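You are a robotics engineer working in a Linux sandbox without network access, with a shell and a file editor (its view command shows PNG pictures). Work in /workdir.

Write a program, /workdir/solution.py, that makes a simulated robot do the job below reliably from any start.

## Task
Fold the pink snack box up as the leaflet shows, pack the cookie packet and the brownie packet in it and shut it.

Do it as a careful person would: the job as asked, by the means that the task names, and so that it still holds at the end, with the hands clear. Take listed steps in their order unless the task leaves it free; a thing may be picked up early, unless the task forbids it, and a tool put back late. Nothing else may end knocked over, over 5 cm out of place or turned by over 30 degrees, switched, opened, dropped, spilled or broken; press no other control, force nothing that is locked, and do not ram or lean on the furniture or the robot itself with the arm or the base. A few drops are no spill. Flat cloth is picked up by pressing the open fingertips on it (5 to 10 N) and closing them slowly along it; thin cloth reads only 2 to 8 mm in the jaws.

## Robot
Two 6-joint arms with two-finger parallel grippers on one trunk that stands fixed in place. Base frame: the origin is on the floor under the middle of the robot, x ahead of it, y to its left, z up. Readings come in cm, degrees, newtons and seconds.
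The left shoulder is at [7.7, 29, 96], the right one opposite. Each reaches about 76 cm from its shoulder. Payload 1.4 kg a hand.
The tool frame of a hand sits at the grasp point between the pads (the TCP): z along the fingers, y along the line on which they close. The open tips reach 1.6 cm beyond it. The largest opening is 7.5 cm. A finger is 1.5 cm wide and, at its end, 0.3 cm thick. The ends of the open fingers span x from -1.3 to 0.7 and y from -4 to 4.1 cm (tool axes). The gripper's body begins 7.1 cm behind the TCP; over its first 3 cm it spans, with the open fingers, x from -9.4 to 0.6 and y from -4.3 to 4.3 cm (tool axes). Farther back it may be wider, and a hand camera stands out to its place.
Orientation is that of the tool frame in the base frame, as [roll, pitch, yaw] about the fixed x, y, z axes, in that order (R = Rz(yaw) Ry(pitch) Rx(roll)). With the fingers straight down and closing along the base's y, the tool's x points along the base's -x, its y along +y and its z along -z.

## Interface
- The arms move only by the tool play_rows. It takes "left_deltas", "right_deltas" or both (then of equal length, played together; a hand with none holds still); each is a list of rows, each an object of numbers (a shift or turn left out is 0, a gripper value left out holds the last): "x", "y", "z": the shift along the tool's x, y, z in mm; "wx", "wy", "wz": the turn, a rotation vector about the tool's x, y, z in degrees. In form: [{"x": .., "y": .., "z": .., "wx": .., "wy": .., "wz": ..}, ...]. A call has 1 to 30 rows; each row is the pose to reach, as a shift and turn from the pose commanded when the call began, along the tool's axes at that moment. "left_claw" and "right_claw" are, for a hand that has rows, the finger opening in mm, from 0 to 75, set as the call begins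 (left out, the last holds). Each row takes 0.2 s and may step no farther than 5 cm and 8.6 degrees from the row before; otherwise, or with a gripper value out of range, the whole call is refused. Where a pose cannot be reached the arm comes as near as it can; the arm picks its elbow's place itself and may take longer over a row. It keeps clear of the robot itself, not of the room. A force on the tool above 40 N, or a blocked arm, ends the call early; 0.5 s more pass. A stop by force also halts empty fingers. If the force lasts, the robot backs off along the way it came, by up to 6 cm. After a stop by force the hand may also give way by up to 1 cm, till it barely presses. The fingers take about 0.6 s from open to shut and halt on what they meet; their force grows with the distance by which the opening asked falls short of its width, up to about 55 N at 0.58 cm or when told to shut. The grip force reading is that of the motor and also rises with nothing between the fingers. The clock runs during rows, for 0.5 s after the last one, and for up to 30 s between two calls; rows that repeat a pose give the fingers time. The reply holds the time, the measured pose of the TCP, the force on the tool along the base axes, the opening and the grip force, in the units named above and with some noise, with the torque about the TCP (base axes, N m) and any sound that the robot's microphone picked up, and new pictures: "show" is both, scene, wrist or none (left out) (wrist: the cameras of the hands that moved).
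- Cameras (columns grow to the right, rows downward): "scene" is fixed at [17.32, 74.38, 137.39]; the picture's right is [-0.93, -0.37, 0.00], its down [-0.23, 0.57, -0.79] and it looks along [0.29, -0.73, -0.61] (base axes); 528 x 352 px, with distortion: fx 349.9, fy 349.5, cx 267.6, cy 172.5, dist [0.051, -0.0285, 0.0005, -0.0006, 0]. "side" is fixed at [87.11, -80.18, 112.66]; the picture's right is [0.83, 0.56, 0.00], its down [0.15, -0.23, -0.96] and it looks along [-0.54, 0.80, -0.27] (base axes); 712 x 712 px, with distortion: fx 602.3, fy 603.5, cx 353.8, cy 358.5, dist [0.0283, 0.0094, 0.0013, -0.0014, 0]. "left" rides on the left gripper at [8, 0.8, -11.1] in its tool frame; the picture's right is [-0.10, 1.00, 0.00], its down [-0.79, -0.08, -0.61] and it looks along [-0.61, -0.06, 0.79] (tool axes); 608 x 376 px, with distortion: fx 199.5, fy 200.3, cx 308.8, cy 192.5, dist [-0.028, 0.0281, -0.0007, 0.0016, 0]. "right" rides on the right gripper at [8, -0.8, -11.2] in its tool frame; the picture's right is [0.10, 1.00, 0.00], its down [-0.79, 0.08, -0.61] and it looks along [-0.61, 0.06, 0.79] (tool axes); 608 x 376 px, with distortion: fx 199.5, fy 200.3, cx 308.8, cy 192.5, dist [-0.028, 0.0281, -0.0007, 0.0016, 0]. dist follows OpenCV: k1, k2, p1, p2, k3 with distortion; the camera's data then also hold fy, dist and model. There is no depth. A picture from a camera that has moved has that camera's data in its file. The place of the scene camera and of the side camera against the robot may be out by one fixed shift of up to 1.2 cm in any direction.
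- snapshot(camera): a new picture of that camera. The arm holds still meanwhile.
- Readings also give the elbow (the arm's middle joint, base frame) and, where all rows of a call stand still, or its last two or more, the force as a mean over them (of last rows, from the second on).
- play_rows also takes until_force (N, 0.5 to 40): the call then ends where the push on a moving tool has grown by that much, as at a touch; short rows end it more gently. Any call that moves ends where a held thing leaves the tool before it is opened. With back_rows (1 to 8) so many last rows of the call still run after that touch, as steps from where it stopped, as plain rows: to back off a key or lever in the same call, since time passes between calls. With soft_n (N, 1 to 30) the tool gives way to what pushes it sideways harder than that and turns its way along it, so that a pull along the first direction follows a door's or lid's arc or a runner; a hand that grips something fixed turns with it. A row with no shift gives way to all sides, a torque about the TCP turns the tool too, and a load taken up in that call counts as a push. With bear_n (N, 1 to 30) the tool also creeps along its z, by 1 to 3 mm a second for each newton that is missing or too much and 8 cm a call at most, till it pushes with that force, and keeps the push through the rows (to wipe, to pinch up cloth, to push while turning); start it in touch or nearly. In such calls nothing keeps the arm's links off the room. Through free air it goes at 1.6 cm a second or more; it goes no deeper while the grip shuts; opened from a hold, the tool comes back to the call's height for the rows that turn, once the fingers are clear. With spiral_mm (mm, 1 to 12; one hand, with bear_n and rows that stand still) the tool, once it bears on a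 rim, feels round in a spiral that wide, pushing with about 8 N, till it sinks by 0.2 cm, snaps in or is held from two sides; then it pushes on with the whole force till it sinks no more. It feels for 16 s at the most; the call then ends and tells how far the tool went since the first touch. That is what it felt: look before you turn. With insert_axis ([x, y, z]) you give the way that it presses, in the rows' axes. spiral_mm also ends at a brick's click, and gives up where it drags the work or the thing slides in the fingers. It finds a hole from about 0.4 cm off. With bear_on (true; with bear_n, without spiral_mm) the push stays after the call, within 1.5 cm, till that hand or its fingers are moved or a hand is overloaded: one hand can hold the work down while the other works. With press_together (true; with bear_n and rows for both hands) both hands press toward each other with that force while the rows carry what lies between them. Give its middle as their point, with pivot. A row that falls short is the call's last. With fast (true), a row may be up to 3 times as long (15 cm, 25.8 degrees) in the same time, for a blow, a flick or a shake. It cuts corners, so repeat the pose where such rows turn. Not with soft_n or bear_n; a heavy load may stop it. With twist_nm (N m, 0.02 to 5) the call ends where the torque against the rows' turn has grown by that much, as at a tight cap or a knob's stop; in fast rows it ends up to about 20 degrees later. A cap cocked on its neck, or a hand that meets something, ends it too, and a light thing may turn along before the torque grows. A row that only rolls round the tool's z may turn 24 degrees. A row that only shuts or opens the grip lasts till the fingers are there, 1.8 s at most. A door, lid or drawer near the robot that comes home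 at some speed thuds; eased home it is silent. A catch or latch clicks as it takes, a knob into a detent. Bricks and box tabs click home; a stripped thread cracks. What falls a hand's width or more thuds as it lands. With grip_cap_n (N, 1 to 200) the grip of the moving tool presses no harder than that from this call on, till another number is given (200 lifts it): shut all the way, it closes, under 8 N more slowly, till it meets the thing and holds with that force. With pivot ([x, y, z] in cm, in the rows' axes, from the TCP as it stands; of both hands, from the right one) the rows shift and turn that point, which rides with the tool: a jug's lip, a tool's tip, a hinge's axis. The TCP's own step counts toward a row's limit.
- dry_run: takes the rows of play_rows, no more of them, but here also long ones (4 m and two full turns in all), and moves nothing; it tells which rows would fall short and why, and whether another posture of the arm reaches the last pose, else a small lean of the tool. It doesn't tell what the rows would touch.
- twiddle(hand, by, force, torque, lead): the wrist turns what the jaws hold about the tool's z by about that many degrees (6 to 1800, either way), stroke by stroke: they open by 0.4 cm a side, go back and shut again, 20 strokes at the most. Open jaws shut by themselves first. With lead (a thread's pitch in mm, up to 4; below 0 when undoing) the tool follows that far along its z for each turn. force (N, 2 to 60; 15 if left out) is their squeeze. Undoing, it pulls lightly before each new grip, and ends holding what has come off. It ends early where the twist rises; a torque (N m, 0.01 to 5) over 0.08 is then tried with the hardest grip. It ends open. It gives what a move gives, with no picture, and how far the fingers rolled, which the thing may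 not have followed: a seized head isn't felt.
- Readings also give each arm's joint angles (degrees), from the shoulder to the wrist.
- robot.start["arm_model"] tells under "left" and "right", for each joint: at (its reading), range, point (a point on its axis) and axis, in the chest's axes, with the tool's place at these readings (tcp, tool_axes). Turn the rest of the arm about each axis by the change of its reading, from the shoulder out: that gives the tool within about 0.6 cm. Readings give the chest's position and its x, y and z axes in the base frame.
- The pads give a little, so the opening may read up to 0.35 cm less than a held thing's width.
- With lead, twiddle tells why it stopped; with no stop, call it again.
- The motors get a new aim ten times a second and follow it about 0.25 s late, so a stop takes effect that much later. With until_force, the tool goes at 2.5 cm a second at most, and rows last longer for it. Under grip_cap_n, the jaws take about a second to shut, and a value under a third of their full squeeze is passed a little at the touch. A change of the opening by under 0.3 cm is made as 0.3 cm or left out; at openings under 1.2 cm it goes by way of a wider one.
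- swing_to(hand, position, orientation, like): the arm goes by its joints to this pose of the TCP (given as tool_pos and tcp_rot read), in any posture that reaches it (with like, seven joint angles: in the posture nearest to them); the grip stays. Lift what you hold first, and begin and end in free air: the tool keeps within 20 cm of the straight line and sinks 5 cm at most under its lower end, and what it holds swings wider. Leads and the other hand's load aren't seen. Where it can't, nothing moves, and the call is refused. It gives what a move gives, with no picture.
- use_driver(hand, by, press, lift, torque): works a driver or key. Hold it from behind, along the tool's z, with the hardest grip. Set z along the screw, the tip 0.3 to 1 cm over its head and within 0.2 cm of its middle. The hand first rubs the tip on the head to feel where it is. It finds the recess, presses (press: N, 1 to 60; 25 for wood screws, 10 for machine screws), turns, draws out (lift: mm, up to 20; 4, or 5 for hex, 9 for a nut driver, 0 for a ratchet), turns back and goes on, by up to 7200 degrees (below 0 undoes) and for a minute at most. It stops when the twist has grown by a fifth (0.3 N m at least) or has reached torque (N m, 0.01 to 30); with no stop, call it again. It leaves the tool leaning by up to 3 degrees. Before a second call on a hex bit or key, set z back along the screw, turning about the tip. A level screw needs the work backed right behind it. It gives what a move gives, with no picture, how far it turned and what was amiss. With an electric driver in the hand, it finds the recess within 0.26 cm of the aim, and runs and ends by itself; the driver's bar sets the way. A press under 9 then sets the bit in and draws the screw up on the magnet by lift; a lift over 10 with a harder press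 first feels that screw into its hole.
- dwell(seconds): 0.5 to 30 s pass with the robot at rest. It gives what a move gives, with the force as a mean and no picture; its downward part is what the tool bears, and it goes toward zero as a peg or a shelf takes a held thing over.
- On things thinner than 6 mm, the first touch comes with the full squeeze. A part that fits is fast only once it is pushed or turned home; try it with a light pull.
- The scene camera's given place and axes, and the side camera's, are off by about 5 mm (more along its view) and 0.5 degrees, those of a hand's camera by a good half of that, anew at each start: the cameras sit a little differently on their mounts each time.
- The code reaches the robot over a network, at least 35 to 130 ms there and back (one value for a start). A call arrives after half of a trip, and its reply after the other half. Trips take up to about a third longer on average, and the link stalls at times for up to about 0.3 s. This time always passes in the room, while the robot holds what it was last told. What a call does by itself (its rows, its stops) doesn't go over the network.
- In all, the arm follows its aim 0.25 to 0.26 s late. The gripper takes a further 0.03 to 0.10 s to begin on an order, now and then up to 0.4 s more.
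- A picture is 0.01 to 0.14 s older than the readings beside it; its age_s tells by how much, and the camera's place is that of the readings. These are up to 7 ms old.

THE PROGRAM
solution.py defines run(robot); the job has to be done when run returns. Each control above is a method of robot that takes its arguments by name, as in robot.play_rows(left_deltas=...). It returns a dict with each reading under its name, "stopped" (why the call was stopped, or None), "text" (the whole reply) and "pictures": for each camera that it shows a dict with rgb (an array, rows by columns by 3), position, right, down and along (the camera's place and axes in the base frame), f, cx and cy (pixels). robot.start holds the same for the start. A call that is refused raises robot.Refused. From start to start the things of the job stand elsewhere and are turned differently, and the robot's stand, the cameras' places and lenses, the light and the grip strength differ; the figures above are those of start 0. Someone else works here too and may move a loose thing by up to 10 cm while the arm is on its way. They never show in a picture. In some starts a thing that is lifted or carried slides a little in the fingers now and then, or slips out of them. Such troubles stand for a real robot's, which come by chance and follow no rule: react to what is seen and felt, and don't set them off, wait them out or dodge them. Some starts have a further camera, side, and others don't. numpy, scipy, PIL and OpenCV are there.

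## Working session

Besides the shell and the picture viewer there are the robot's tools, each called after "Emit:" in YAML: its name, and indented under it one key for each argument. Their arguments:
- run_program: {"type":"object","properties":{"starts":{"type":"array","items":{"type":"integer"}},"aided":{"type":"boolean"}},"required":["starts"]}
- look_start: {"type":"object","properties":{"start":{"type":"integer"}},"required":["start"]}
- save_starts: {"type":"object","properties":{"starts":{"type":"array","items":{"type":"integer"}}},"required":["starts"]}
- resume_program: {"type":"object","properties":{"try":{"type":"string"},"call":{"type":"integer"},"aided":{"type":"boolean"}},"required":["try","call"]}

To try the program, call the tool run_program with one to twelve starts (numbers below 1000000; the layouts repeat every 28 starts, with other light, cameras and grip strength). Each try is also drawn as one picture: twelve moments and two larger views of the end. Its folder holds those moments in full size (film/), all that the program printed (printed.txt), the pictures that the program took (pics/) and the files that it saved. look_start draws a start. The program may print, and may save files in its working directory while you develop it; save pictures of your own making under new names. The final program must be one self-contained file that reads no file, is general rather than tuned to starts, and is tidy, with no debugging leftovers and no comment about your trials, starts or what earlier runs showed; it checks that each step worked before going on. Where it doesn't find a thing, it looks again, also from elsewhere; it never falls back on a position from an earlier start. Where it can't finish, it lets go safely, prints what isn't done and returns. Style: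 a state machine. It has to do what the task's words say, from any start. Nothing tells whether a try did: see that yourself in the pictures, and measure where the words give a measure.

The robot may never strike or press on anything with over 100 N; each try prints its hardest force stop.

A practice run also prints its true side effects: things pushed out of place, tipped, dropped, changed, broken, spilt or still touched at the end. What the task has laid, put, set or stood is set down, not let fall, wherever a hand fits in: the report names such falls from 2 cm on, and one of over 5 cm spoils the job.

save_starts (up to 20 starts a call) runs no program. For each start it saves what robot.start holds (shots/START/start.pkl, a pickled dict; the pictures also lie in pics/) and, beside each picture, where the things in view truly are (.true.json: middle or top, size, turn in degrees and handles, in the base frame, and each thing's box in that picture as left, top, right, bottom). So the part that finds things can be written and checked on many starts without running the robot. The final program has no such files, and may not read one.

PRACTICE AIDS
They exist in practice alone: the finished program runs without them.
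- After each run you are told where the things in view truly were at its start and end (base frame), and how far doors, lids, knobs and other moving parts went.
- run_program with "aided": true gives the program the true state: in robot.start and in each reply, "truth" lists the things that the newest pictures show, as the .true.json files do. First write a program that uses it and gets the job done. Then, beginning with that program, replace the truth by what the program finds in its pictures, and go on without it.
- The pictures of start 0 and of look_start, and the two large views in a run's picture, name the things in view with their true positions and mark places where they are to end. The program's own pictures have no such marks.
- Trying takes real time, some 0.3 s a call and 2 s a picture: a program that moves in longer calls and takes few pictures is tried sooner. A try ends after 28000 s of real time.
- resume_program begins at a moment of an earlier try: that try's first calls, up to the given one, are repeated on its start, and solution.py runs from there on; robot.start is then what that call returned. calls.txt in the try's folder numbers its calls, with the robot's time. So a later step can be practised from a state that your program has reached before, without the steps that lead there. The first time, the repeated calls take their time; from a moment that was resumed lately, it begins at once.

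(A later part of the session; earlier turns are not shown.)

View /workdir/v/ov0.png

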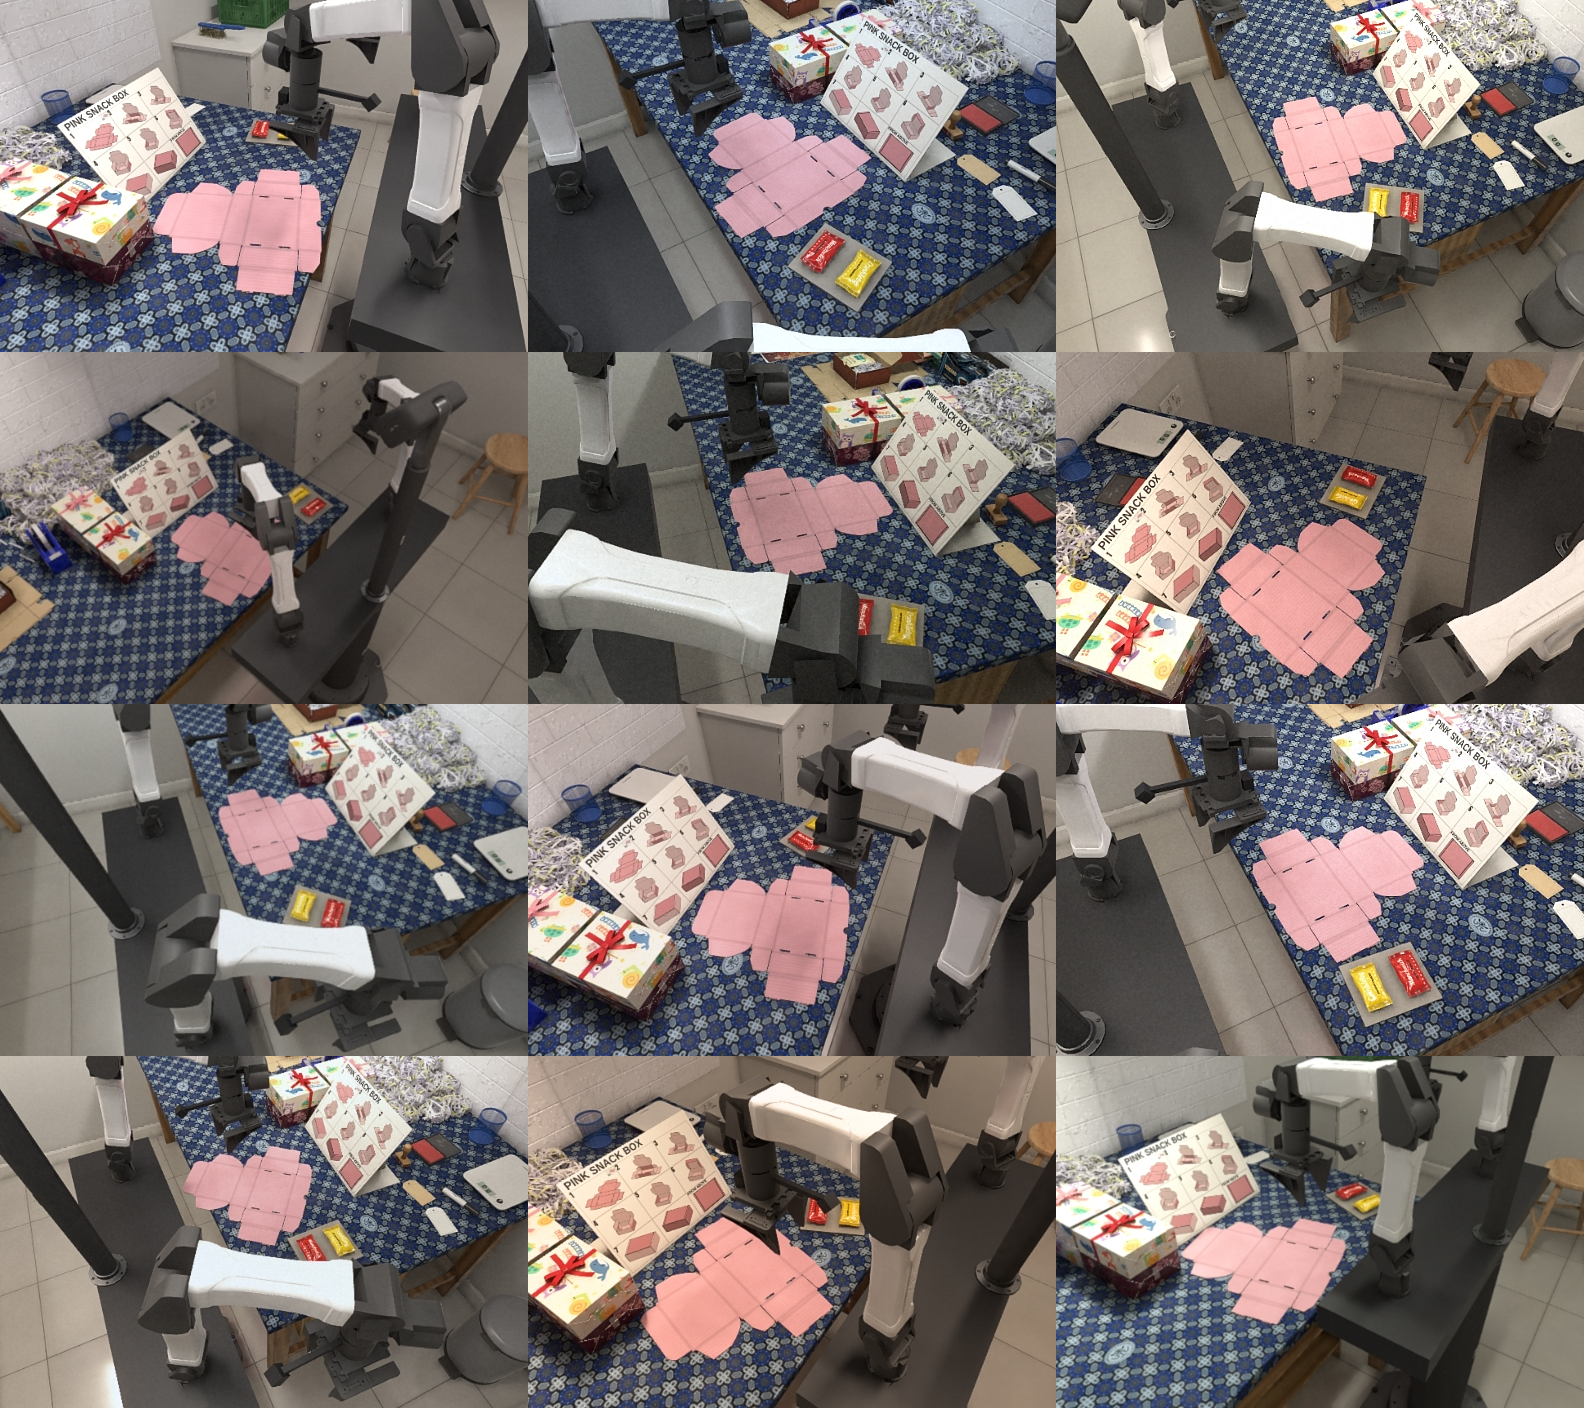

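View /workdir/v/ov12.png

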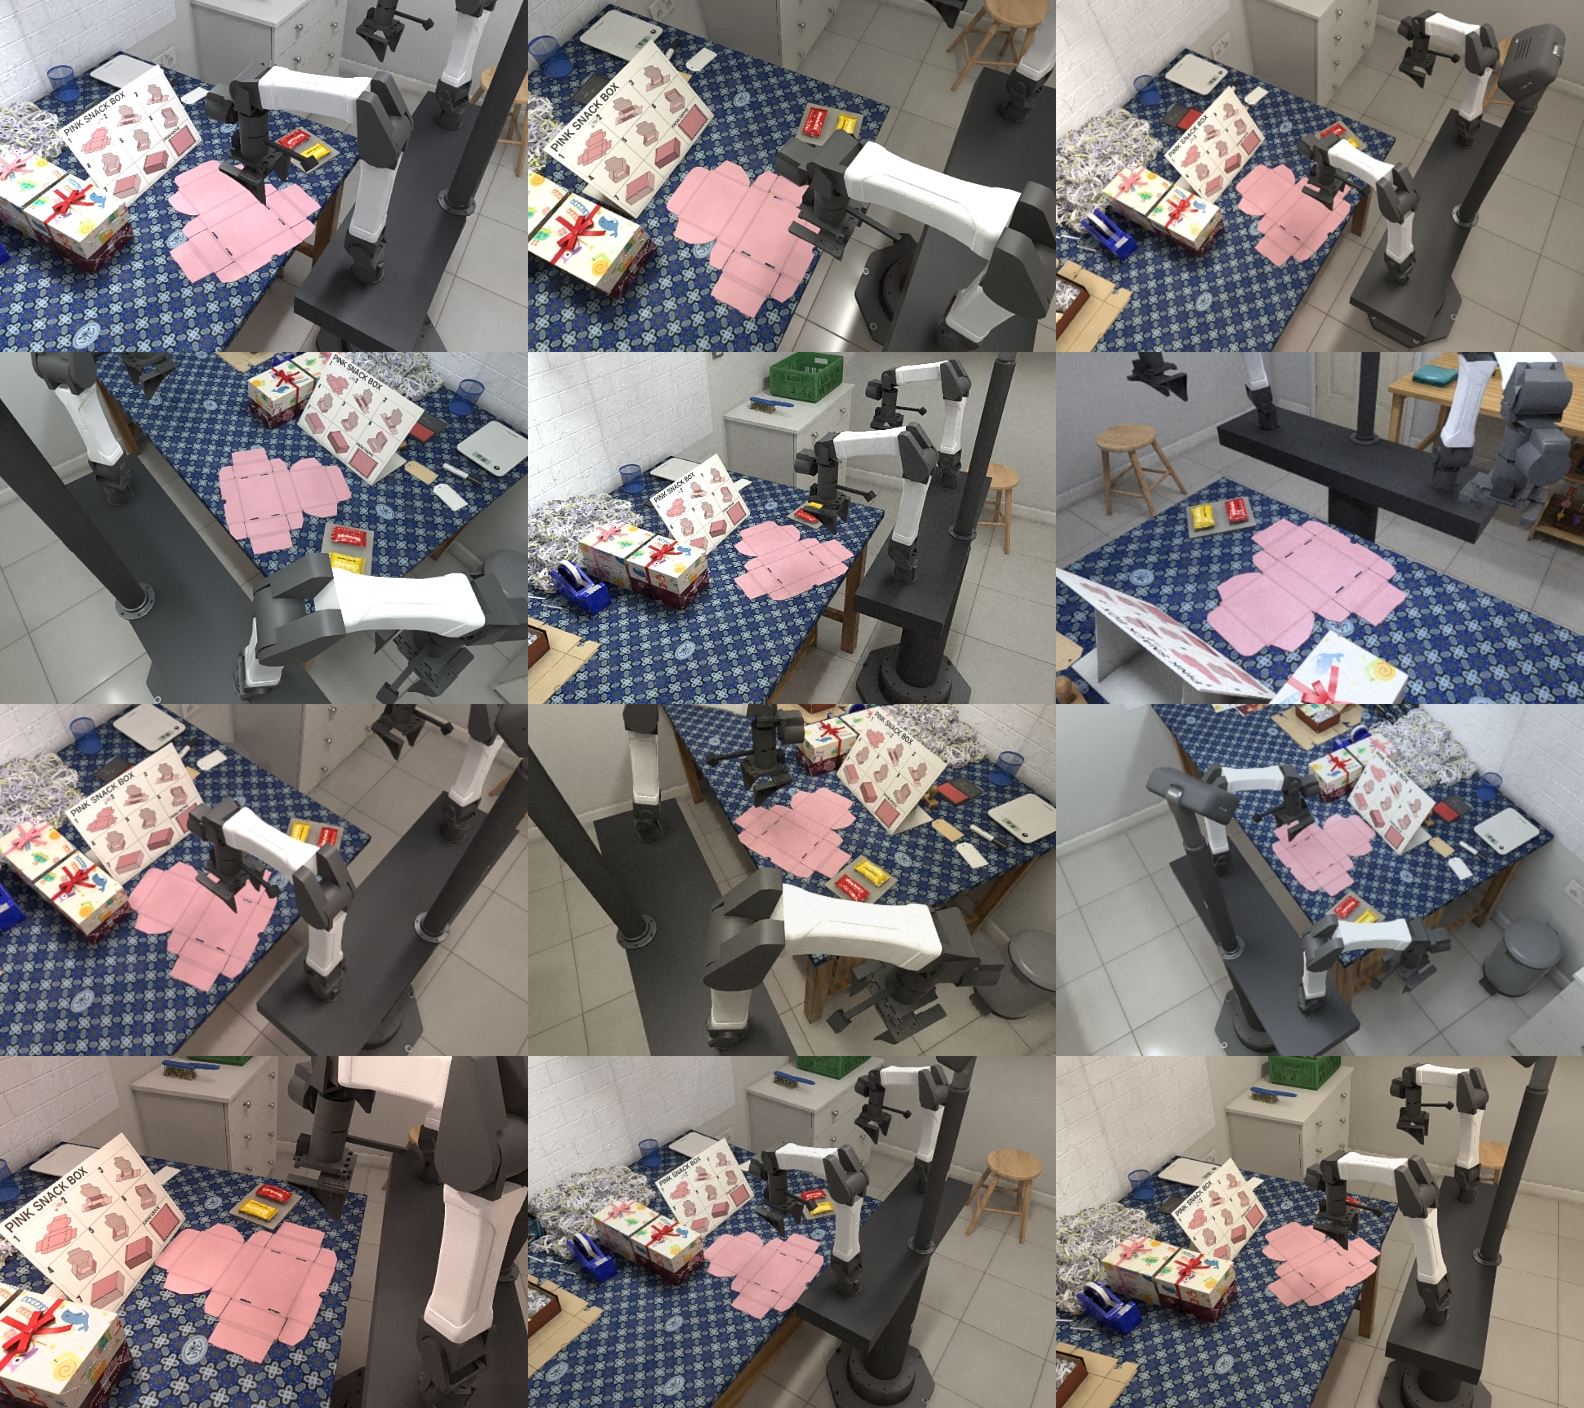

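```bash
cd /workdir; python3 -c "
import pickle, numpy as np, cv2, json
from PIL import Image
d=pickle.load(open('shots/5/start.pkl','rb'))['pictures']
a=d['scene']['rgb'][60:330,20:420]
Image.fromarray(a).resize((1600,1080),Image.LANCZOS).save('v/a.png')
print(json.dumps(json.load(open('shots/5/pics/000_scene.true.json')),indent=0).replace('\n',' ').replace('},','},\n'))
"
```

```text
{ "time_s": 0.0, "things": [ { "name": "pink snack box", "centre": [ 54.2, 29.5, 76.1 ], "size": [ 17.6, 12.3, 0.3 ], "yaw": 158.0, "tilt": 0, "foot_top_z": [ 76.0, 76.3 ], "box": [ 190, 213, 281, 295 ] },
 { "name": "cookie packet", "centre": [ 50.5, -5.0, 77.6 ], "size": [ 5.2, 10.0, 2.1 ], "yaw": -96.0, "tilt": 0, "foot_top_z": [ 76.6, 78.7 ], "box": [ 272, 133, 312, 157 ] },
 { "name": "pink snack box inside", "top": [ 54.1, 29.1, 76.3 ], "size": [ 13.2, 9.6 ], "yaw": 158.0 },
 { "name": "brownie packet", "centre": [ 49.5, -13.7, 77.6 ], "size": [ 5.2, 10.0, 2.1 ], "yaw": -96.0, "tilt": 0, "foot_top_z": [ 76.6, 78.7 ], "box": [ 285, 114, 321, 136 ] },
 { "name": "pink snack box right inner wall", "centre": [ 38.1, 36.0, 76.1 ], "handles": [ [ 36.4, 36.7, 76.1 ] ], "moves": "turns", "axis": [ 0.38, 0.93, 0.0 ], "pivot": [ 40.5, 35.0, 76.1 ], "now": 0.0, "shut_open": [ 90.0, 0.0 ], "box": [ 266, 272, 317, 327 ] },
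 { "name": "pink snack box right wall top", "centre": [ 40.8, 34.9, 76.1 ], "moves": "turns", "axis": [ 0.38, 0.93, 0.0 ], "pivot": [ 41.1, 34.8, 76.1 ], "now": 0.0, "shut_open": [ 90.0, 0.0 ], "box": [ 264, 270, 300, 312 ] },
 { "name": "pink snack box right front ear", "centre": [ 47.1, 41.7, 76.1 ], "handles": [ [ 44.9, 42.2, 76.1 ] ], "moves": "turns", "axis": [ 0.38, 0.93, 0.0 ], "pivot": [ 49.7, 40.9, 76.1 ], "now": -0.0, "shut_open": [ 90.0, 0.0 ], "box": [ 228, 295, 261, 324 ] },
 { "name": "pink snack box right outer wall", "centre": [ 43.6, 33.8, 76.1 ], "moves": "turns", "axis": [ 0.38, 0.93, 0.0 ], "pivot": [ 46.0, 32.8, 76.1 ], "now": 0.0, "shut_open": [ 90.0, 0.0 ], "box": [ 245, 256, 299, 312 ] },
 { "name": "pink snack box right back ear", "centre": [ 40.6, 25.6, 76.1 ], "handles": [ [ 38.6, 26.8, 76.1 ] ], "moves": "turns", "axis": [ 0.38, 0.93, 0.0 ], "pivot": [ 43.0, 24.4, 76.1 ], "now": 0.0, "shut_open": [ 90.0, 0.0 ], "box": [ 280, 240, 308, 268 ] },
 { "name": "pink snack box right lid wing", "centre": [ 38.7, 16.7, 76.1 ], "handles": [ [ 36.6, 16.1, 76.1 ] ], "moves": "turns", "axis": [ 0.38, 0.93, 0.0 ], "pivot": [ 40.6, 16.3, 76.1 ], "now": 0.0, "shut_open": [ 90.0, 0.0 ], "box": [ 291, 207, 329, 239 ] },
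 { "name": "snack board", "centre": [ 50.0, -9.4, 76.3 ], "size": [ 17.0, 14.0, 0.6 ], "yaw": -96.0, "tilt": 0, "foot_top_z": [ 76.0, 76.6 ], "box": [ 263, 111, 330, 168 ] },
 { "name": "pink snack box front wall", "centre": [ 57.5, 37.6, 76.1 ], "moves": "turns", "axis": [ 0.93, -0.38, 0.0 ], "pivot": [ 56.5, 35.2, 76.1 ], "now": 0.0, "shut_open": [ 90.0, 0.0 ], "box": [ 173, 248, 244, 313 ] } ] }
```

View /workdir/v/a.png

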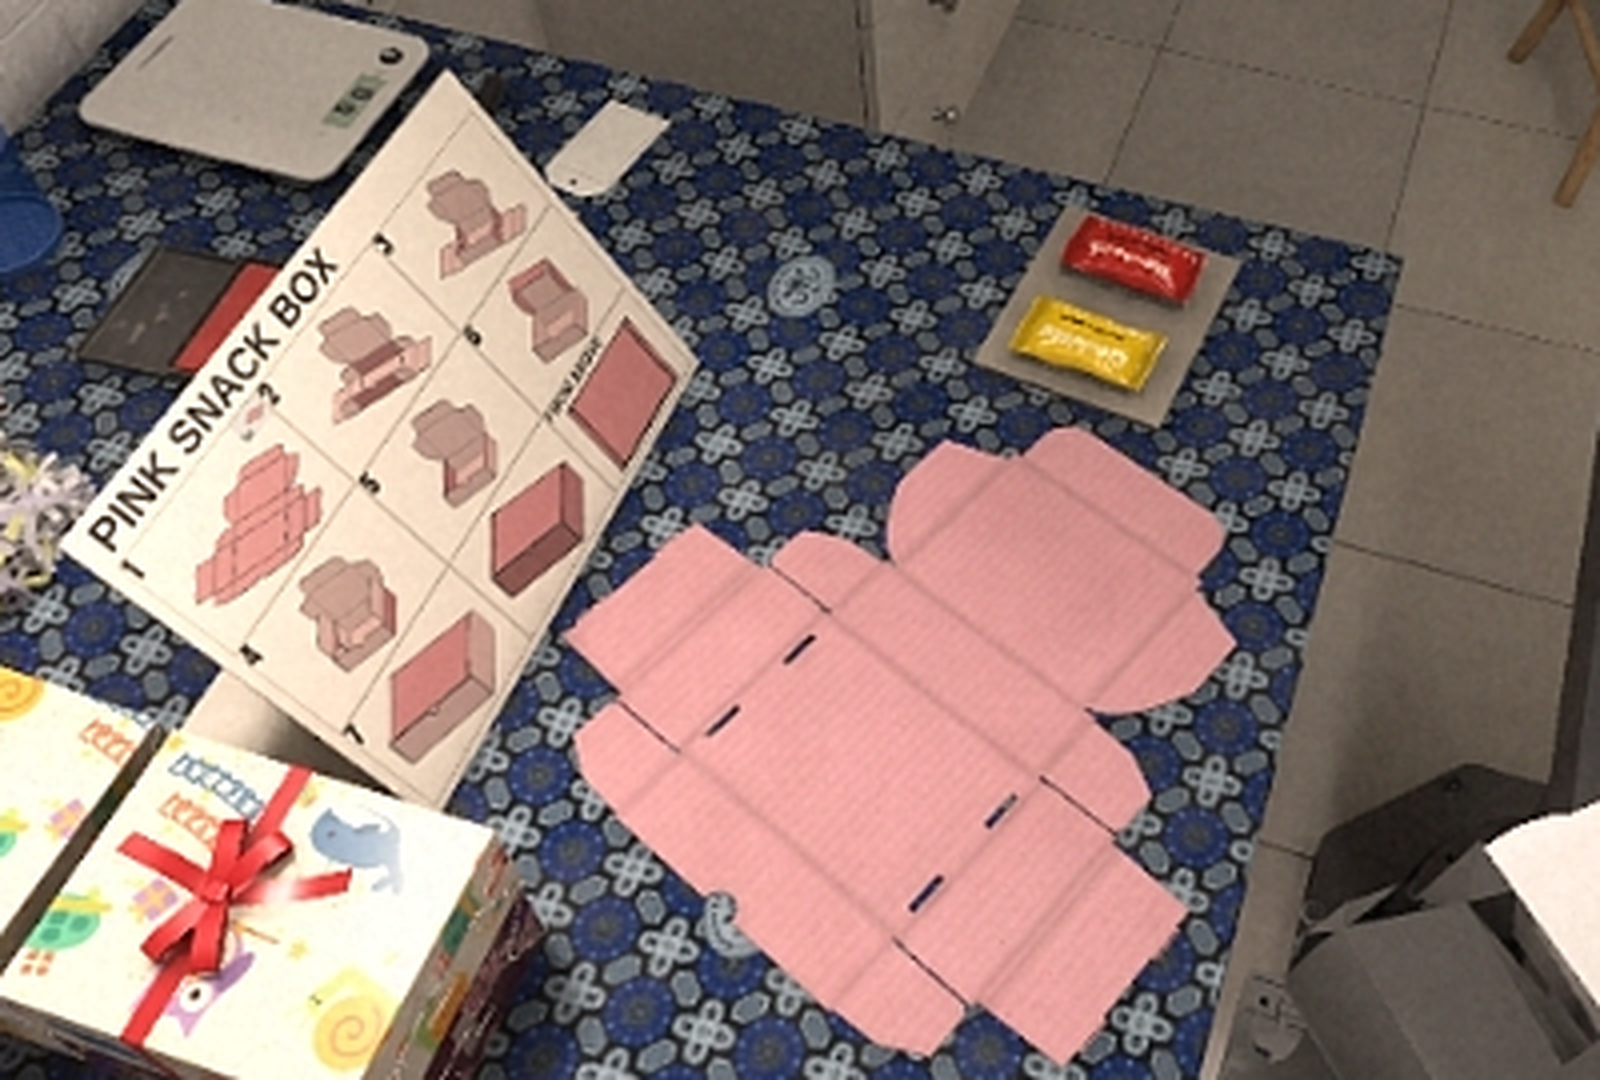

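```bash
cd /workdir; cat > top.py <<'E'
import pickle, numpy as np, cv2, json
from PIL import Image
def proj(p,X):
    d=X-p['position']; x=d@p['right']; y=d@p['down']; z=d@p['along']
    z=np.where(z>0.1,z,np.nan)
    x=x/z;y=y/z;k1,k2,p1,p2,k3=p['dist']; r=x*x+y*y
    s=1+k1*r+k2*r*r+k3*r**3
    u=x*s+2*p1*x*y+p2*(r+2*x*x); v=y*s+p1*(r+2*y*y)+2*p2*x*y
    u=np.where(r<4,u,np.nan)
    return np.stack([p['f']*u+p['cx'],p['fy']*v+p['cy']],-1)
def ortho(p,z=76.2,res=0.33):
    xs=np.arange(95,0,-res); ys=np.arange(60,-45,-res)
    X=np.stack(np.broadcast_arrays(xs[:,None],ys[None,:],z),-1)
    uv=np.nan_to_num(proj(p,X),nan=-10).astype(np.float32)
    im=cv2.remap(p['rgb'],uv[...,0],uv[...,1],cv2.INTER_LINEAR)
    f=lambda x,y:(int((60-y)/res),int((95-x)/res))
    for s in (30,-30):
        cv2.circle(im,f(6,s),4,(0,255,0),-1); cv2.circle(im,f(6,s),int(48/res),(0,255,0),1)
    return im
if __name__=='__main__':
    ims=[]
    for s in range(28):
        P=pickle.load(open(f'shots/{s}/start.pkl','rb'))['pictures']
        im=ortho(P['scene']); cv2.putText(im,str(s),(5,20),0,0.7,(255,255,0),2); ims.append(im)
    ims+= [ims[0]*0]*2
    Image.fromarray(np.vstack([np.hstack(ims[i:i+6]) for i in range(0,30,6)])).save('v/a.png')
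E
python3 top.py
```

```text
(no output)
```

View /workdir/v/a.png

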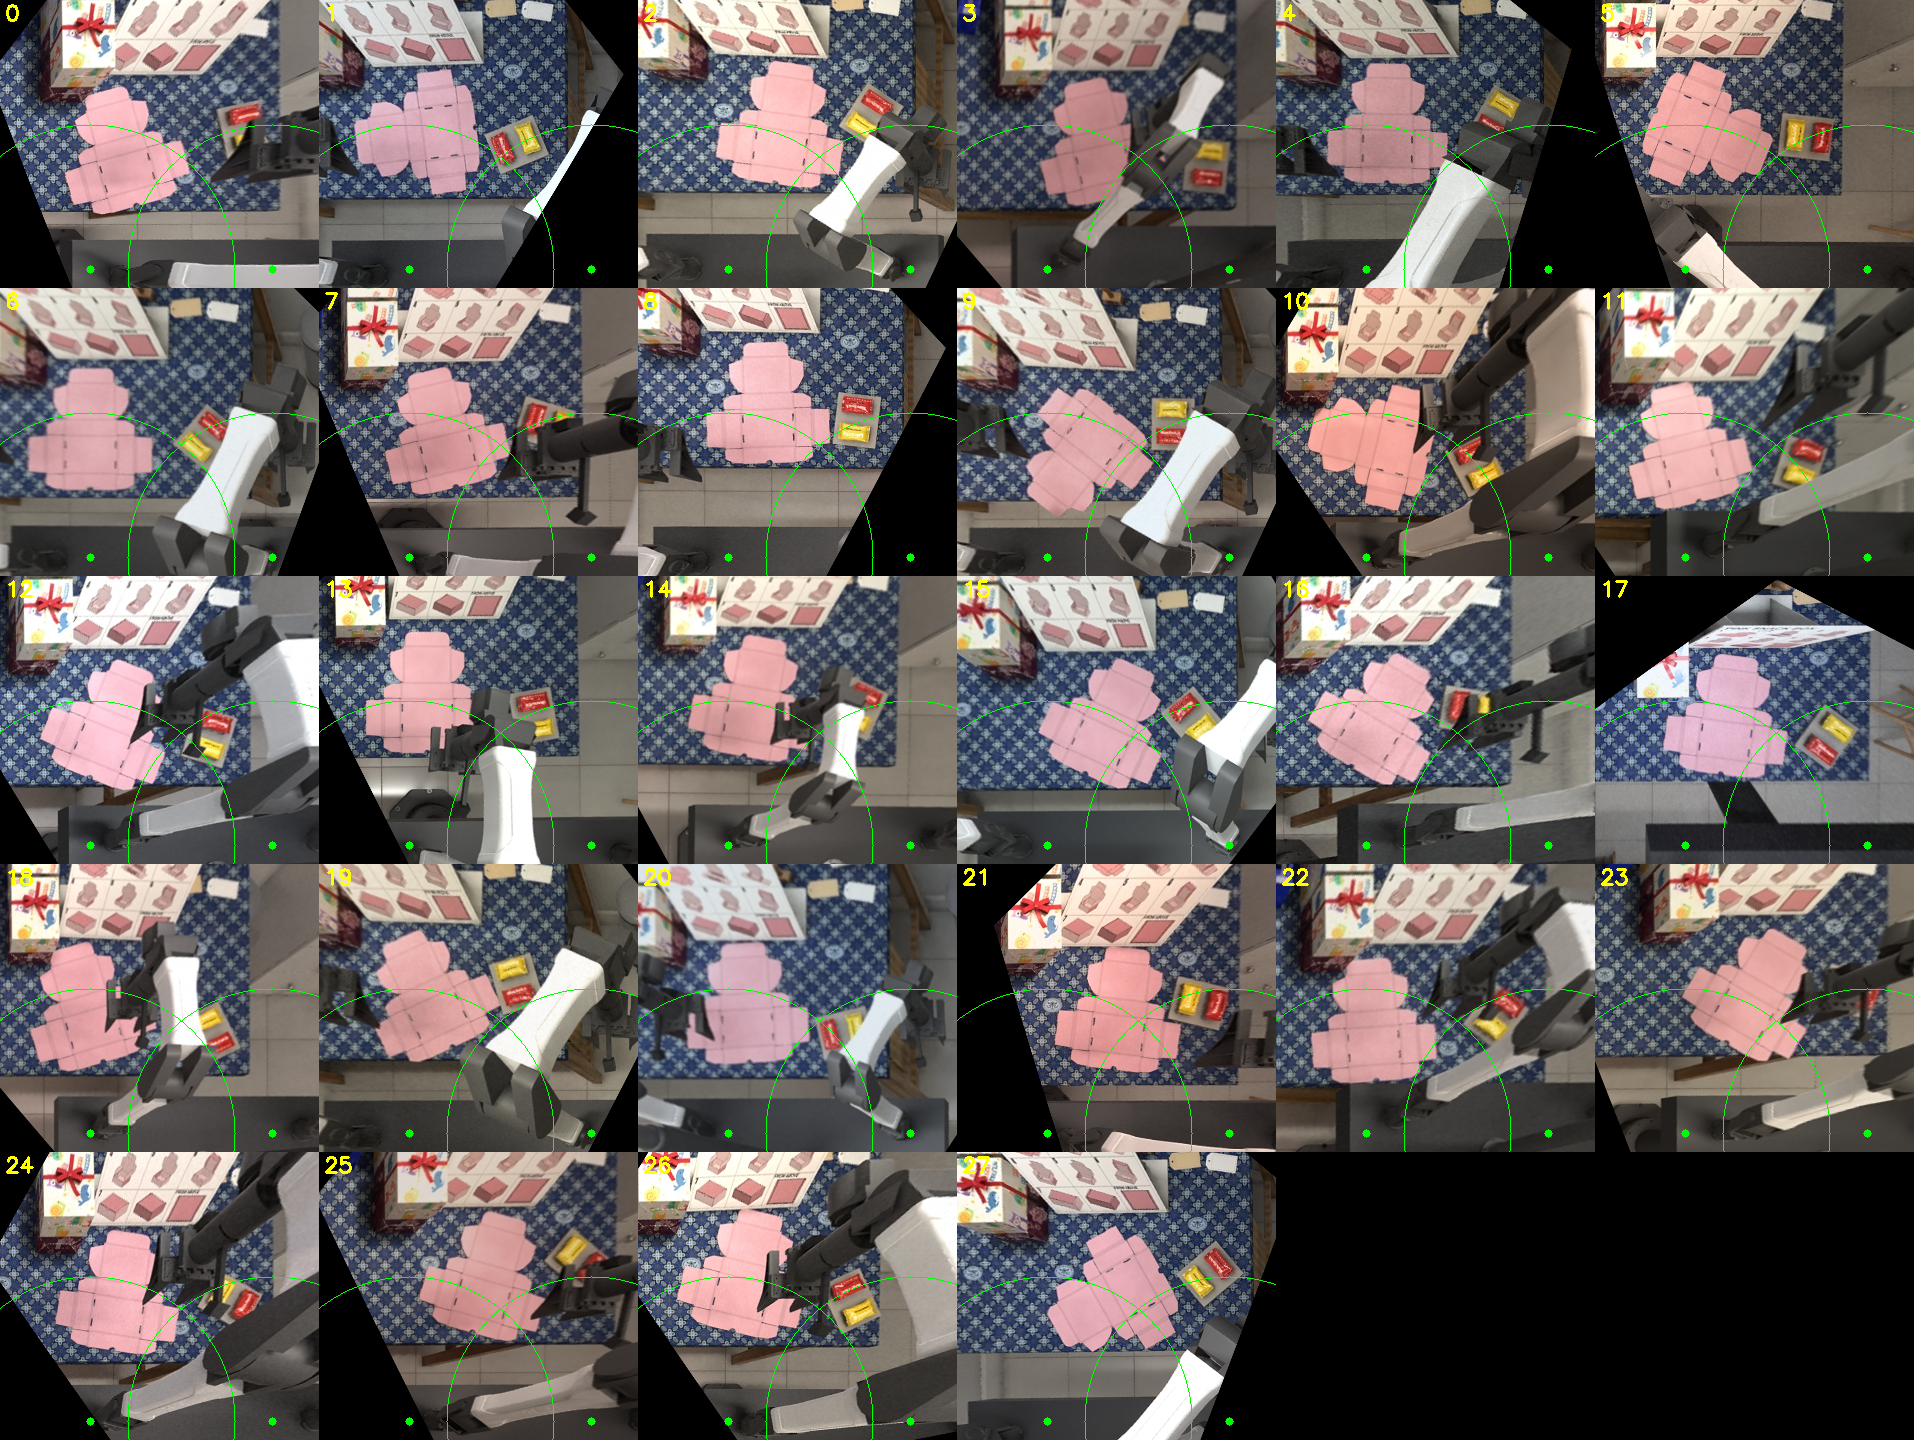

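```bash
cd /workdir; mkdir -p src; cat > src/kin.py <<'E'
import math
import time

import cv2
import numpy as np
from scipy.spatial.transform import Rotation

UP = np.array([0.0, 0.0, 1.0])


def unit(v):
    v = np.asarray(v, float)
    return v / np.linalg.norm(v)


def rot(axis, deg):
    return Rotation.from_rotvec(unit(axis) * math.radians(deg)).as_matrix()


def pose(R=None, p=(0, 0, 0)):
    T = np.eye(4)
    if R is not None:
        T[:3, :3] = R
    T[:3, 3] = p
    return T


def inv(T):
    return pose(T[:3, :3].T, -T[:3, :3].T @ T[:3, 3])


def apply(T, P):
    return np.asarray(P, float) @ T[:3, :3].T + T[:3, 3]


def turn_of(R):
    return np.degrees(Rotation.from_matrix(R).as_rotvec())


def from_turn(w):
    return Rotation.from_rotvec(np.radians(w)).as_matrix()


def aim(z, x):
    """Tool axes with the fingers along z and the camera side as near to x as may be."""
    z = unit(z)
    x = unit(np.asarray(x, float) - z * np.dot(x, z))
    return np.column_stack([x, np.cross(z, x), z])


def blend(A, B, s):
    R = A[:3, :3] @ from_turn(s * turn_of(A[:3, :3].T @ B[:3, :3]))
    return pose(R, A[:3, 3] + s * (B[:3, 3] - A[:3, 3]))


BASE = {'left': np.array([6.0, 30.0, 96.0]), 'right': np.array([6.0, -30.0, 96.0])}
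UPPER, FORE, FORE_BEND, LINK4, LINK6, TOOL_OFF = 26.4, 25.22, 13.77, 7.4, 16.65, 4.4
LIMITS = np.array([[-148, 173], [-88, 118], [2, 175], [-88, 88], [2, 178], [-118, 118]], float)


def solve_arm(side, T):
    """Joint angles (base, shoulder, elbow, pitch, swing, roll), the spare reach and the link points."""
    x, z, p = T[:3, 0], T[:3, 2], T[:3, 3]
    W = p - TOOL_OFF * x - LINK6 * z - BASE[side]
    a = math.atan2(W[1], W[0])
    r = np.array([math.cos(a), math.sin(a), 0.0])
    n = np.array([-r[1], r[0], 0.0])
    swing = math.asin(np.clip(z @ n, -1, 1))
    dip = math.atan2(-z[2], z @ r)
    d = math.cos(dip) * r - math.sin(dip) * UP
    P = W - LINK4 * d - 2.0 * r
    u, v = P @ r, P[2]
    L = math.hypot(u, v)
    spare = UPPER + FORE - L
    c = np.clip((L * L - UPPER ** 2 - FORE ** 2) / (2 * UPPER * FORE), -1, 1)
    bend = math.acos(c)
    lean = math.atan2(u, v) - math.atan2(FORE * math.sin(bend), UPPER + FORE * c)
    q2, q3 = math.degrees(lean), math.degrees(bend) + FORE_BEND
    q4 = math.degrees(dip) + 90 - q2 - q3
    x0 = np.cross(n, d)
    q6 = math.degrees(math.atan2(np.cross(x0, x) @ z, x0 @ x))
    q = np.array([math.degrees(a), q2, q3, q4, 90 + math.degrees(swing), q6])
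    S = BASE[side] + 2.0 * r
    elbow = S + UPPER * (math.sin(lean) * r + math.cos(lean) * UP)
    return q, spare, np.array([S, elbow, S + P, BASE[side] + W])


def slack(side, T):
    """How far the pose is from the arm's limits, in degrees (below 0: out of reach)."""
    q, spare, _ = solve_arm(side, T)
    m = min((q - LIMITS[:, 0]).min(), (LIMITS[:, 1] - q).min())
    return min(m, (spare - 0.3) * 10)


def read_pose(reply, side):
    R = Rotation.from_euler('xyz', reply[side + '_tcp_rot'], degrees=True).as_matrix()
    return pose(R, reply[side + '_tool_pos'])
E
python3 -c "
import sys; sys.path.insert(0,'src')
from kin import *
import pickle
np.set_printoptions(precision=1,suppress=True)
for s in [0,1,2,3,27]:
    d=pickle.load(open(f'shots/{s}/start.pkl','rb'))
    for h in ['left','right']:
        q,sp,L=solve_arm(h,read_pose(d,h)); print(q,d[h+'_joint angles'],L[1],d[h+'_elbow'])
"
```

```text
[-29.1  12.2  93.1  74.6  90.4 -28.5] [29.1, 12.1, 0.0, 93.2, 74.5, 90.4, 28.5] [ 12.6  26.3 121.8] [12.6, 26.3, 121.79]
[-28.9   6.2 100.5  73.7  89.8 -28.2] [-28.9, 6.3, 0.0, 100.5, 73.7, 90.2, -28.3] [ 10.3 -32.3 122.2] [10.31, -32.38, 122.19]
[-11.    6.7  90.1  83.2  89.9 -10.7] [11.0, 6.7, 0.0, 90.1, 83.1, 89.9, 10.7] [ 11.   29.  122.2] [11.0, 29.01, 122.22]
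[-24.7   5.9 100.9  74.1  89.5 -24. ] [-24.7, 6.0, 0.0, 100.9, 74.0, 90.5, -24.0] [ 10.3 -32.  122.3] [10.3, -31.99, 122.31]
[31.8  5.1 93.7 81.  90.3 31.3] [-31.9, 5.1, 0.0, 93.8, 80.9, 90.2, -31.3] [  9.7  32.3 122.3] [9.7, 32.31, 122.3]
[-34.4   5.6  92.5  82.7  89.5 -33.8] [-34.4, 5.6, 0.0, 92.5, 82.7, 90.4, -33.9] [  9.8 -32.6 122.3] [9.81, -32.6, 122.3]
[-33.2  19.1  83.9  76.8  89.7 -32.6] [33.2, 19.1, 0.0, 84.0, 76.7, 89.8, 32.6] [ 14.9  24.2 120.9] [14.89, 24.21, 120.9]
[-34.9   5.2 101.9  73.5  89.5 -34.2] [-34.9, 5.2, 0.0, 102.0, 73.5, 90.5, -34.2] [  9.6 -32.5 122.3] [9.6, -32.51, 122.27]
[25.6  6.2 94.2 80.  90.7 25. ] [-25.6, 6.2, 0.0, 94.2, 80.0, 90.6, -25.0] [ 10.4  32.1 122.2] [10.38, 32.11, 122.21]
[-40.9   4.8  90.9  84.   89.7 -40.4] [-40.9, 4.8, 0.0, 91.0, 84.0, 90.3, -40.4] [  9.2 -32.8 122.3] [9.2, -32.81, 122.3]
```

```bash
cd /workdir; cat > src/rig0.py <<'E'
import pickle, os
np.set_printoptions(precision=2, suppress=True, linewidth=160)
SIDES = ('left', 'right')
class Rig:
    def __init__(s, robot, cmd=None):
        s.r = robot; s.last = robot.start; s.log = []
        s.cmd = cmd or {h: read_pose(robot.start, h) for h in SIDES}
        s.n = 0
    def at(s, h): return read_pose(s.last, h)
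    def note(s, rep, tag=''):
        s.n += 1
        if 'left_tool_pos' in rep: s.last = rep
        s.log.append(dict(rep, tag=tag, cmd={h: s.cmd[h].copy() for h in SIDES}, n=s.n))
        return rep
    def show(s, h, tag=''):
        T = s.at(h); C = s.cmd[h]
        print(s.n, tag, h, 't', s.last['time'], 'pos', T[:3, 3], 'err', T[:3, 3]-C[:3, 3], 'rerr', turn_of(T[:3, :3] @ C[:3, :3].T), 'F', s.last[h+'_contact_force'], 'w', s.last[h+'_gripper_width'], s.last['stopped'] or '')
    def go(s, left=None, right=None, lc=None, rc=None, step=3.0, ang=7.0, hold=0, tag='', **kw):
        P = {h: ([p] if isinstance(p, np.ndarray) else list(p)) for h, p in (('left', left), ('right', right)) if p is not None}
        for h, c in (('left', lc), ('right', rc)):
            if c is not None and h not in P: P[h] = [s.cmd[h]]
        m = max(len(p) for p in P.values())
        for h in P: P[h] = [s.cmd[h]] + P[h] + [P[h][-1]]*(m-len(P[h]))
        rows = {h: [] for h in P}
        for i in range(m):
            n = 1
            for h in P:
                A, B = P[h][i], P[h][i+1]
                n = max(n, math.ceil(np.linalg.norm(A[:3, 3]-B[:3, 3])/step - 1e-6), math.ceil(np.linalg.norm(turn_of(A[:3, :3].T @ B[:3, :3]))/ang - 1e-6))
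            for h in P: rows[h] += [blend(P[h][i], P[h][i+1], (k+1)/n) for k in range(n)]
        for h in P:
            rows[h] += [rows[h][-1]]*hold
            w = min(slack(h, T) for T in rows[h])
            if w < 0: print('!! slack', h, tag, round(w, 1), solve_arm(h, rows[h][-1])[:2])
        N = len(rows[h]); show = kw.pop('show', None)
        for k in range(0, N, 30):
            a = dict(kw)
            for h in P:
                I = inv(s.cmd[h]); out = []
                for T in rows[h][k:k+30]:
                    D = I @ T; w = turn_of(D[:3, :3]); p = D[:3, 3]*10
                    out.append(dict(x=p[0], y=p[1], z=p[2], wx=w[0], wy=w[1], wz=w[2]))
                a[h+'_deltas'] = [{k_: float(v) for k_, v in o.items()} for o in out]
                c = lc if h == 'left' else rc
                if c is not None: a[h+'_claw'] = c
            if show and k+30 >= N: a['show'] = show
            rep = s.r.play_rows(**a)
            for h in P: s.cmd[h] = rows[h][k:k+30][-1]
            s.note(rep, tag)
            if rep['stopped']:
                print('STOP', tag, rep['stopped'])
                for h in P: s.cmd[h] = s.at(h)
                break
        return rep
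    def snap(s, cam, tag=''):
        return s.note(s.r.snapshot(camera=cam), tag)
    def save(s):
        pickle.dump(s.log, open('log.pkl', 'wb'))
def down(p, yaw=0, tilt=0, head=None):
    """camera side toward -x turned by yaw; the fingers lean by tilt toward heading head"""
    R = rot(UP, yaw) @ np.diag([-1.0, 1, -1])
    a = math.radians(yaw if head is None else head)
    return pose(rot([math.sin(a), -math.cos(a), 0], tilt) @ R, p)
def run(robot):
    g = Rig(robot)
    try: exp(g)
    finally: g.save()
E
cat > e1.py <<'E'
def exp(g):
    print(os.getcwd(), os.listdir('.'))
    print(g.r.start.get('truth'))
    # leaflet
    for p,t in [((58,22,90),25),((58,10,90),25),((66,22,96),25),((66,10,96),25)]:
        r=g.go(left=down(p,-5,t),lc=75,hold=1,show='wrist',tag='leaf'); g.show('left')
    print(r['text']); print(r.keys())
    g.go(left=down((38,10,90),0,0),hold=1,show='wrist'); g.show('left')
    for yaw in (0,-45,-90,45):
      for w in (75,0):
        g.go(left=down((36,8,92),yaw,0),lc=w,right=down((33,-12,88),80,50),hold=3,show='both',tag='grip'); g.show('left'); g.show('right')
    g.snap('side')
E
cat > mk.sh <<'E'
#!/bin/bash
cat src/kin.py src/rig0.py "$@" > solution.py; python3 -m py_compile solution.py
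E
chmod +x mk.sh; ./mk.sh e1.py; python3 -c "
from solution import *
for p,t in [((58,22,90),25),((58,10,90),25),((66,22,96),25),((66,10,96),25)]: print(solve_arm('left',down(p,-5,t))[:2])
print(solve_arm('right',down((33,-12,88),80,50))[:2])
"
```

```text
(array([-8.98, 46.76, 57.98, 50.31, 91.68, -3.6 ]), 3.7918854004561737)
(array([-21.95,  60.64,  32.23,  63.08,  97.08, -15.44]), 0.6683176967539453)
(array([-7.73, 65.69, 13.77, 75.57, 91.15, -2.48]), -5.837407119559231)
(array([-19.11,  66.78,  13.77,  75.11,  95.91, -12.83]), -8.481790236559135)
(array([ 18.02,  -0.21, 137.35,  13.62, 132.55, -50.37]), 27.19583067273917)
```

```bash
cd /workdir; sed -i 's/\[((58,22,90),25),((58,10,90),25),((66,22,96),25),((66,10,96),25)\]/[((62,10,98),45),((69,18,97),45),((68,4,96),50),((66,18,91),45),((65,4,90),45)]/' e1.py; ./mk.sh e1.py; python3 -c "
from solution import *
for p,t in [((62,10,98),45),((69,18,97),45),((68,4,96),50),((66,18,91),45),((65,4,90),45)]: print(solve_arm('left',down(p,-5,t))[:2])
"
```

```text
(array([-22.11,  46.41,  48.15,  41.73, 102.01, -12.28]), 2.305162519290512)
(array([-11.69,  66.37,  13.77,  55.06,  94.72,  -4.74]), -1.1080062162437443)
(array([-25.75,  69.31,  13.77,  48.82, 105.75, -13.69]), -2.1996649079689092)
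(array([-12.35,  50.  ,  57.94,  27.3 ,  95.19,  -5.21]), 3.784984660166124)
(array([-26.62,  67.96,  25.76,  43.36, 105.1 , -15.65]), 0.2823365579600079)
```

```bash
cd /workdir; sed -i 's/((69,18,97),45),((68,4,96),50),((66,18,91),45),((65,4,90),45)/((67,18,96),50),((65,4,95),55),((65,18,90),50),((64,4,89),50)/' e1.py; ./mk.sh e1.py
```

```text
(no output)
```

Emit:
run_program:
  starts: [0]
  aided: true

```text
start 0: the program ran to its end; ended at 35 s after 15 calls; force stops 0; side effects: none; picture: runs/003_start0/film.png
truly, at the start (base frame, cm): pink snack box middle [38.4, 19.1, 76.1], turned -75.0 degrees; cookie packet middle [48.2, -19.8, 77.6], turned 12.0 degrees; pink snack box inside top [38.8, 19.2, 76.3], turned -75.0 degrees; brownie packet middle [56.8, -17.9, 77.6], turned 12.0 degrees; pink snack box front wall middle [30.0, 16.8, 76.1], turned to 0.0 degrees (shut 90.0, open 0.0); pink snack box right front ear middle [33.0, 6.0, 76.1], turned to -0.0 degrees (shut 90.0, open 0.0); pink snack box right outer wall middle [41.5, 8.1, 76.1], turned to 0.0 degrees (shut 90.0, open 0.0); pink snack box left front ear middle [27.1, 27.7, 76.1], turned to -0.0 degrees (shut 90.0, open 0.0); pink snack box right wall top middle [42.3, 5.2, 76.1], turned to 0.0 degrees (shut 90.0, open 0.0); pink snack box left outer wall middle [35.4, 30.2, 76.1], turned to 0.0 degrees (shut 90.0, open 0.0); pink snack box right inner wall middle [43.0, 2.3, 76.1], turned to 0.0 degrees (shut 90.0, open 0.0); pink snack box back wall middle [46.9, 21.5, 76.1], turned to -0.0 degrees (shut 90.0, open 0.0); pink snack box left wall top middle [34.6, 33.1, 76.1], turned to 0.0 degrees (shut 90.0, open 0.0); pink snack box right back ear middle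 [49.8, 10.6, 76.1], turned to 0.0 degrees (shut 90.0, open 0.0); pink snack box left inner wall middle [33.8, 35.9, 76.1], turned to 0.0 degrees (shut 90.0, open 0.0); pink snack box left back ear middle [43.8, 32.2, 76.1], turned to 0.0 degrees (shut 90.0, open 0.0)
truly, at the end (base frame, cm): pink snack box middle [38.4, 19.1, 76.1], turned -75.0 degrees; cookie packet middle [48.2, -19.8, 77.6], turned 12.0 degrees; pink snack box inside top [38.8, 19.2, 76.3], turned -75.0 degrees; brownie packet middle [56.8, -17.9, 77.6], turned 12.0 degrees; pink snack box right front ear middle [33.0, 6.0, 76.1], turned to -0.0 degrees (shut 90.0, open 0.0); pink snack box right outer wall middle [41.5, 8.1, 76.1], turned to 0.0 degrees (shut 90.0, open 0.0); pink snack box right wall top middle [42.3, 5.2, 76.1], turned to 0.0 degrees (shut 90.0, open 0.0); pink snack box right inner wall middle [43.0, 2.3, 76.1], turned to 0.0 degrees (shut 90.0, open 0.0); pink snack box front wall middle [30.0, 16.8, 76.1], turned to 0.0 degrees (shut 90.0, open 0.0); pink snack box right back ear middle [49.8, 10.6, 76.1], turned to 0.0 degrees (shut 90.0, open 0.0); pink snack box back wall middle [46.9, 21.5, 76.1], turned to -0.0 degrees (shut 90.0, open 0.0); snack board middle [52.5, -18.8, 76.3], turned 12.0 degrees; pink snack box left front ear middle [27.1, 27.7, 76.1], turned to -0.0 degrees (shut 90.0, open 0.0); pink snack box left outer wall middle [35.4, 30.2, 76.1], turned to 0.0 degrees (shut 90.0, open 0.0); pink snack box right lid wing middle [58.0, 14.5, 76.1], turned to 0.0 degrees (shut 90.0, open 0.0); pink snack box left wall top middle [34.6, 33.1, 76.1], turned to 0.0 degrees (shut 90.0, open 0.0)
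truly, parts that move: pink snack box front wall turns from 90 (shut) to 0 (open) degrees: 0 at the start, 0 to 0 on the way, 0 at the end; pink snack box right front ear turns from 90 (shut) to 0 (open) degrees: -0 at the start, -0 to -0 on the way, -0 at the end; pink snack box right outer wall turns from 90 (shut) to 0 (open) degrees: 0 at the start, 0 to 0 on the way, 0 at the end; pink snack box left front ear turns from 90 (shut) to 0 (open) degrees: -0 at the start, -0 to -0 on the way, -0 at the end; pink snack box right wall top turns from 90 (shut) to 0 (open) degrees: 0 at the start, 0 to 0 on the way, 0 at the end; pink snack box left outer wall turns from 90 (shut) to 0 (open) degrees: 0 at the start, 0 to 0 on the way, 0 at the end; pink snack box right inner wall turns from 90 (shut) to 0 (open) degrees: 0 at the start, 0 to 0 on the way, 0 at the end; pink snack box back wall turns from 90 (shut) to 0 (open) degrees: -0 at the start, -0 to -0 on the way, -0 at the end
1, 0.01, 96.0]
chest axes: [[1.0, 0.0, 0.0], [0.0, 1.0, 0.0], [0.0, 0.0, 1.0]]
dict_keys(['stopped', 'text', 'time', 'left_tool_pos', 'left_tcp_rot', 'left_contact_force', 'left_wrist_torque', 'left_gripper_width', 'left_grip_force', 'left_joint angles', 'left_elbow', 'right_tool_pos', 'right_tcp_rot', 'right_contact_force', 'right_wrist_torque', 'right_gripper_width', 'right_grip_force', 'right_joint angles', 'right_elbow', "left joints allow a turn about the tool's z of", 'chest position', 'chest axes', 'truth', 'pictures'])
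6  left t 12.6 pos [38.6  10.29 89.17] err [ 0.6   0.29 -0.83] rerr [ 1.  -0.2 -0.3] F [4.3, -2.0, 0.0] w 7.5 
7  left t 16.6 pos [36.25  8.45 90.85] err [ 0.25  0.45 -1.15] rerr [ 1.2   0.5  -0.31] F [1.9, -0.2, -0.6] w 7.5 
7  right t 16.6 pos [ 33.34 -12.2   88.39] err [ 0.34 -0.2   0.39] rerr [-0.64 -0.15 -1.21] F [0.8, 0.1, 1.4] w 7.5 
8  left t 18.5 pos [36.21  8.37 90.92] err [ 0.21  0.37 -1.08] rerr [ 1.   0.5 -0.2] F [2.7, -1.0, -1.3] w 0.0 
8  right t 18.5 pos [ 33.33 -12.19  88.37] err [ 0.33 -0.19  0.37] rerr [-0.63 -0.08 -1.13] F [0.6, -0.2, 1.4] w 7.5 
9  left t 21.1 pos [36.14  8.27 92.05] err [0.14 0.27 0.05] rerr [ 0.22 -0.63  0.8 ] F [-0.7, 0.8, -1.0] w 7.46 
9  right t 21.1 pos [ 33.3  -12.19  88.35] err [ 0.3  -0.19  0.35] rerr [-0.72 -0.06 -1.13] F [1.2, 0.1, 1.5] w 7.5 
10  left t 22.9 pos [36.15  8.27 92.05] err [0.15 0.27 0.05] rerr [ 0.22 -0.64  0.7 ] F [-1.5, 2.4, -0.4] w 0.0 
10  right t 22.9 pos [ 33.3  -12.19  88.32] err [ 0.3  -0.19  0.32] rerr [-0.72 -0.06 -1.13] F [-0.3, 0.1, 2.2] w 7.5 
11  left t 25.6 pos [36.16  8.38 91.39] err [ 0.16  0.38 -0.61] rerr [1.29 0.71 0.91] F [3.1, -2.4, 0.7] w 7.48 
11  right t 25.6 pos [ 33.28 -12.18  88.3 ] err [ 0.28 -0.18  0.3 ] rerr [-0.71 -0.   -1.05] F [-0.7, -1.5, 0.5] w 7.5 
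12  left t 27.6 pos [36.16  8.36 91.39] err [ 0.16  0.36 -0.61] rerr [1.3  0.81 0.71] F [3.0, -1.7, 0.3] w 0.0 
12  right t 27.6 pos [ 33.26 -12.18  88.29] err [ 0.26 -0.18  0.29] rerr [-0.71 -0.   -1.05] F [0.0, 0.4, 1.4] w 7.5 
13  left t 32.9 pos [35.92  8.04 91.43] err [-0.08  0.04 -0.57] rerr [ 0.93  0.91 -0.9 ] F [2.2, -2.1, 0.5] w 7.5 
13  right t 32.9 pos [ 33.22 -12.19  88.23] err [ 0.22 -0.19  0.23] rerr [-0.7   0.06 -1.08] F [-0.3, 0.3, 0.4] w 7.5 
14  left t 34.9 pos [35.92  8.03 91.42] err [-0.08  0.03 -0.58] rerr [ 1.    0.84 -0.7 ] F [1.3, -0.4, -0.9] w 0.0 
14  right t 34.9 pos [ 33.21 -12.19  88.22] err [ 0.21 -0.19  0.22] rerr [-0.7   0.06 -1.08] F [0.5, -0.4, 1.7] w 7.5
```

```bash
cd /workdir; ls -t | head
```

```text
runs
__pycache__
solution.py
e1.py
mk.sh
src
top.py
geo.py
v
ov.py
```

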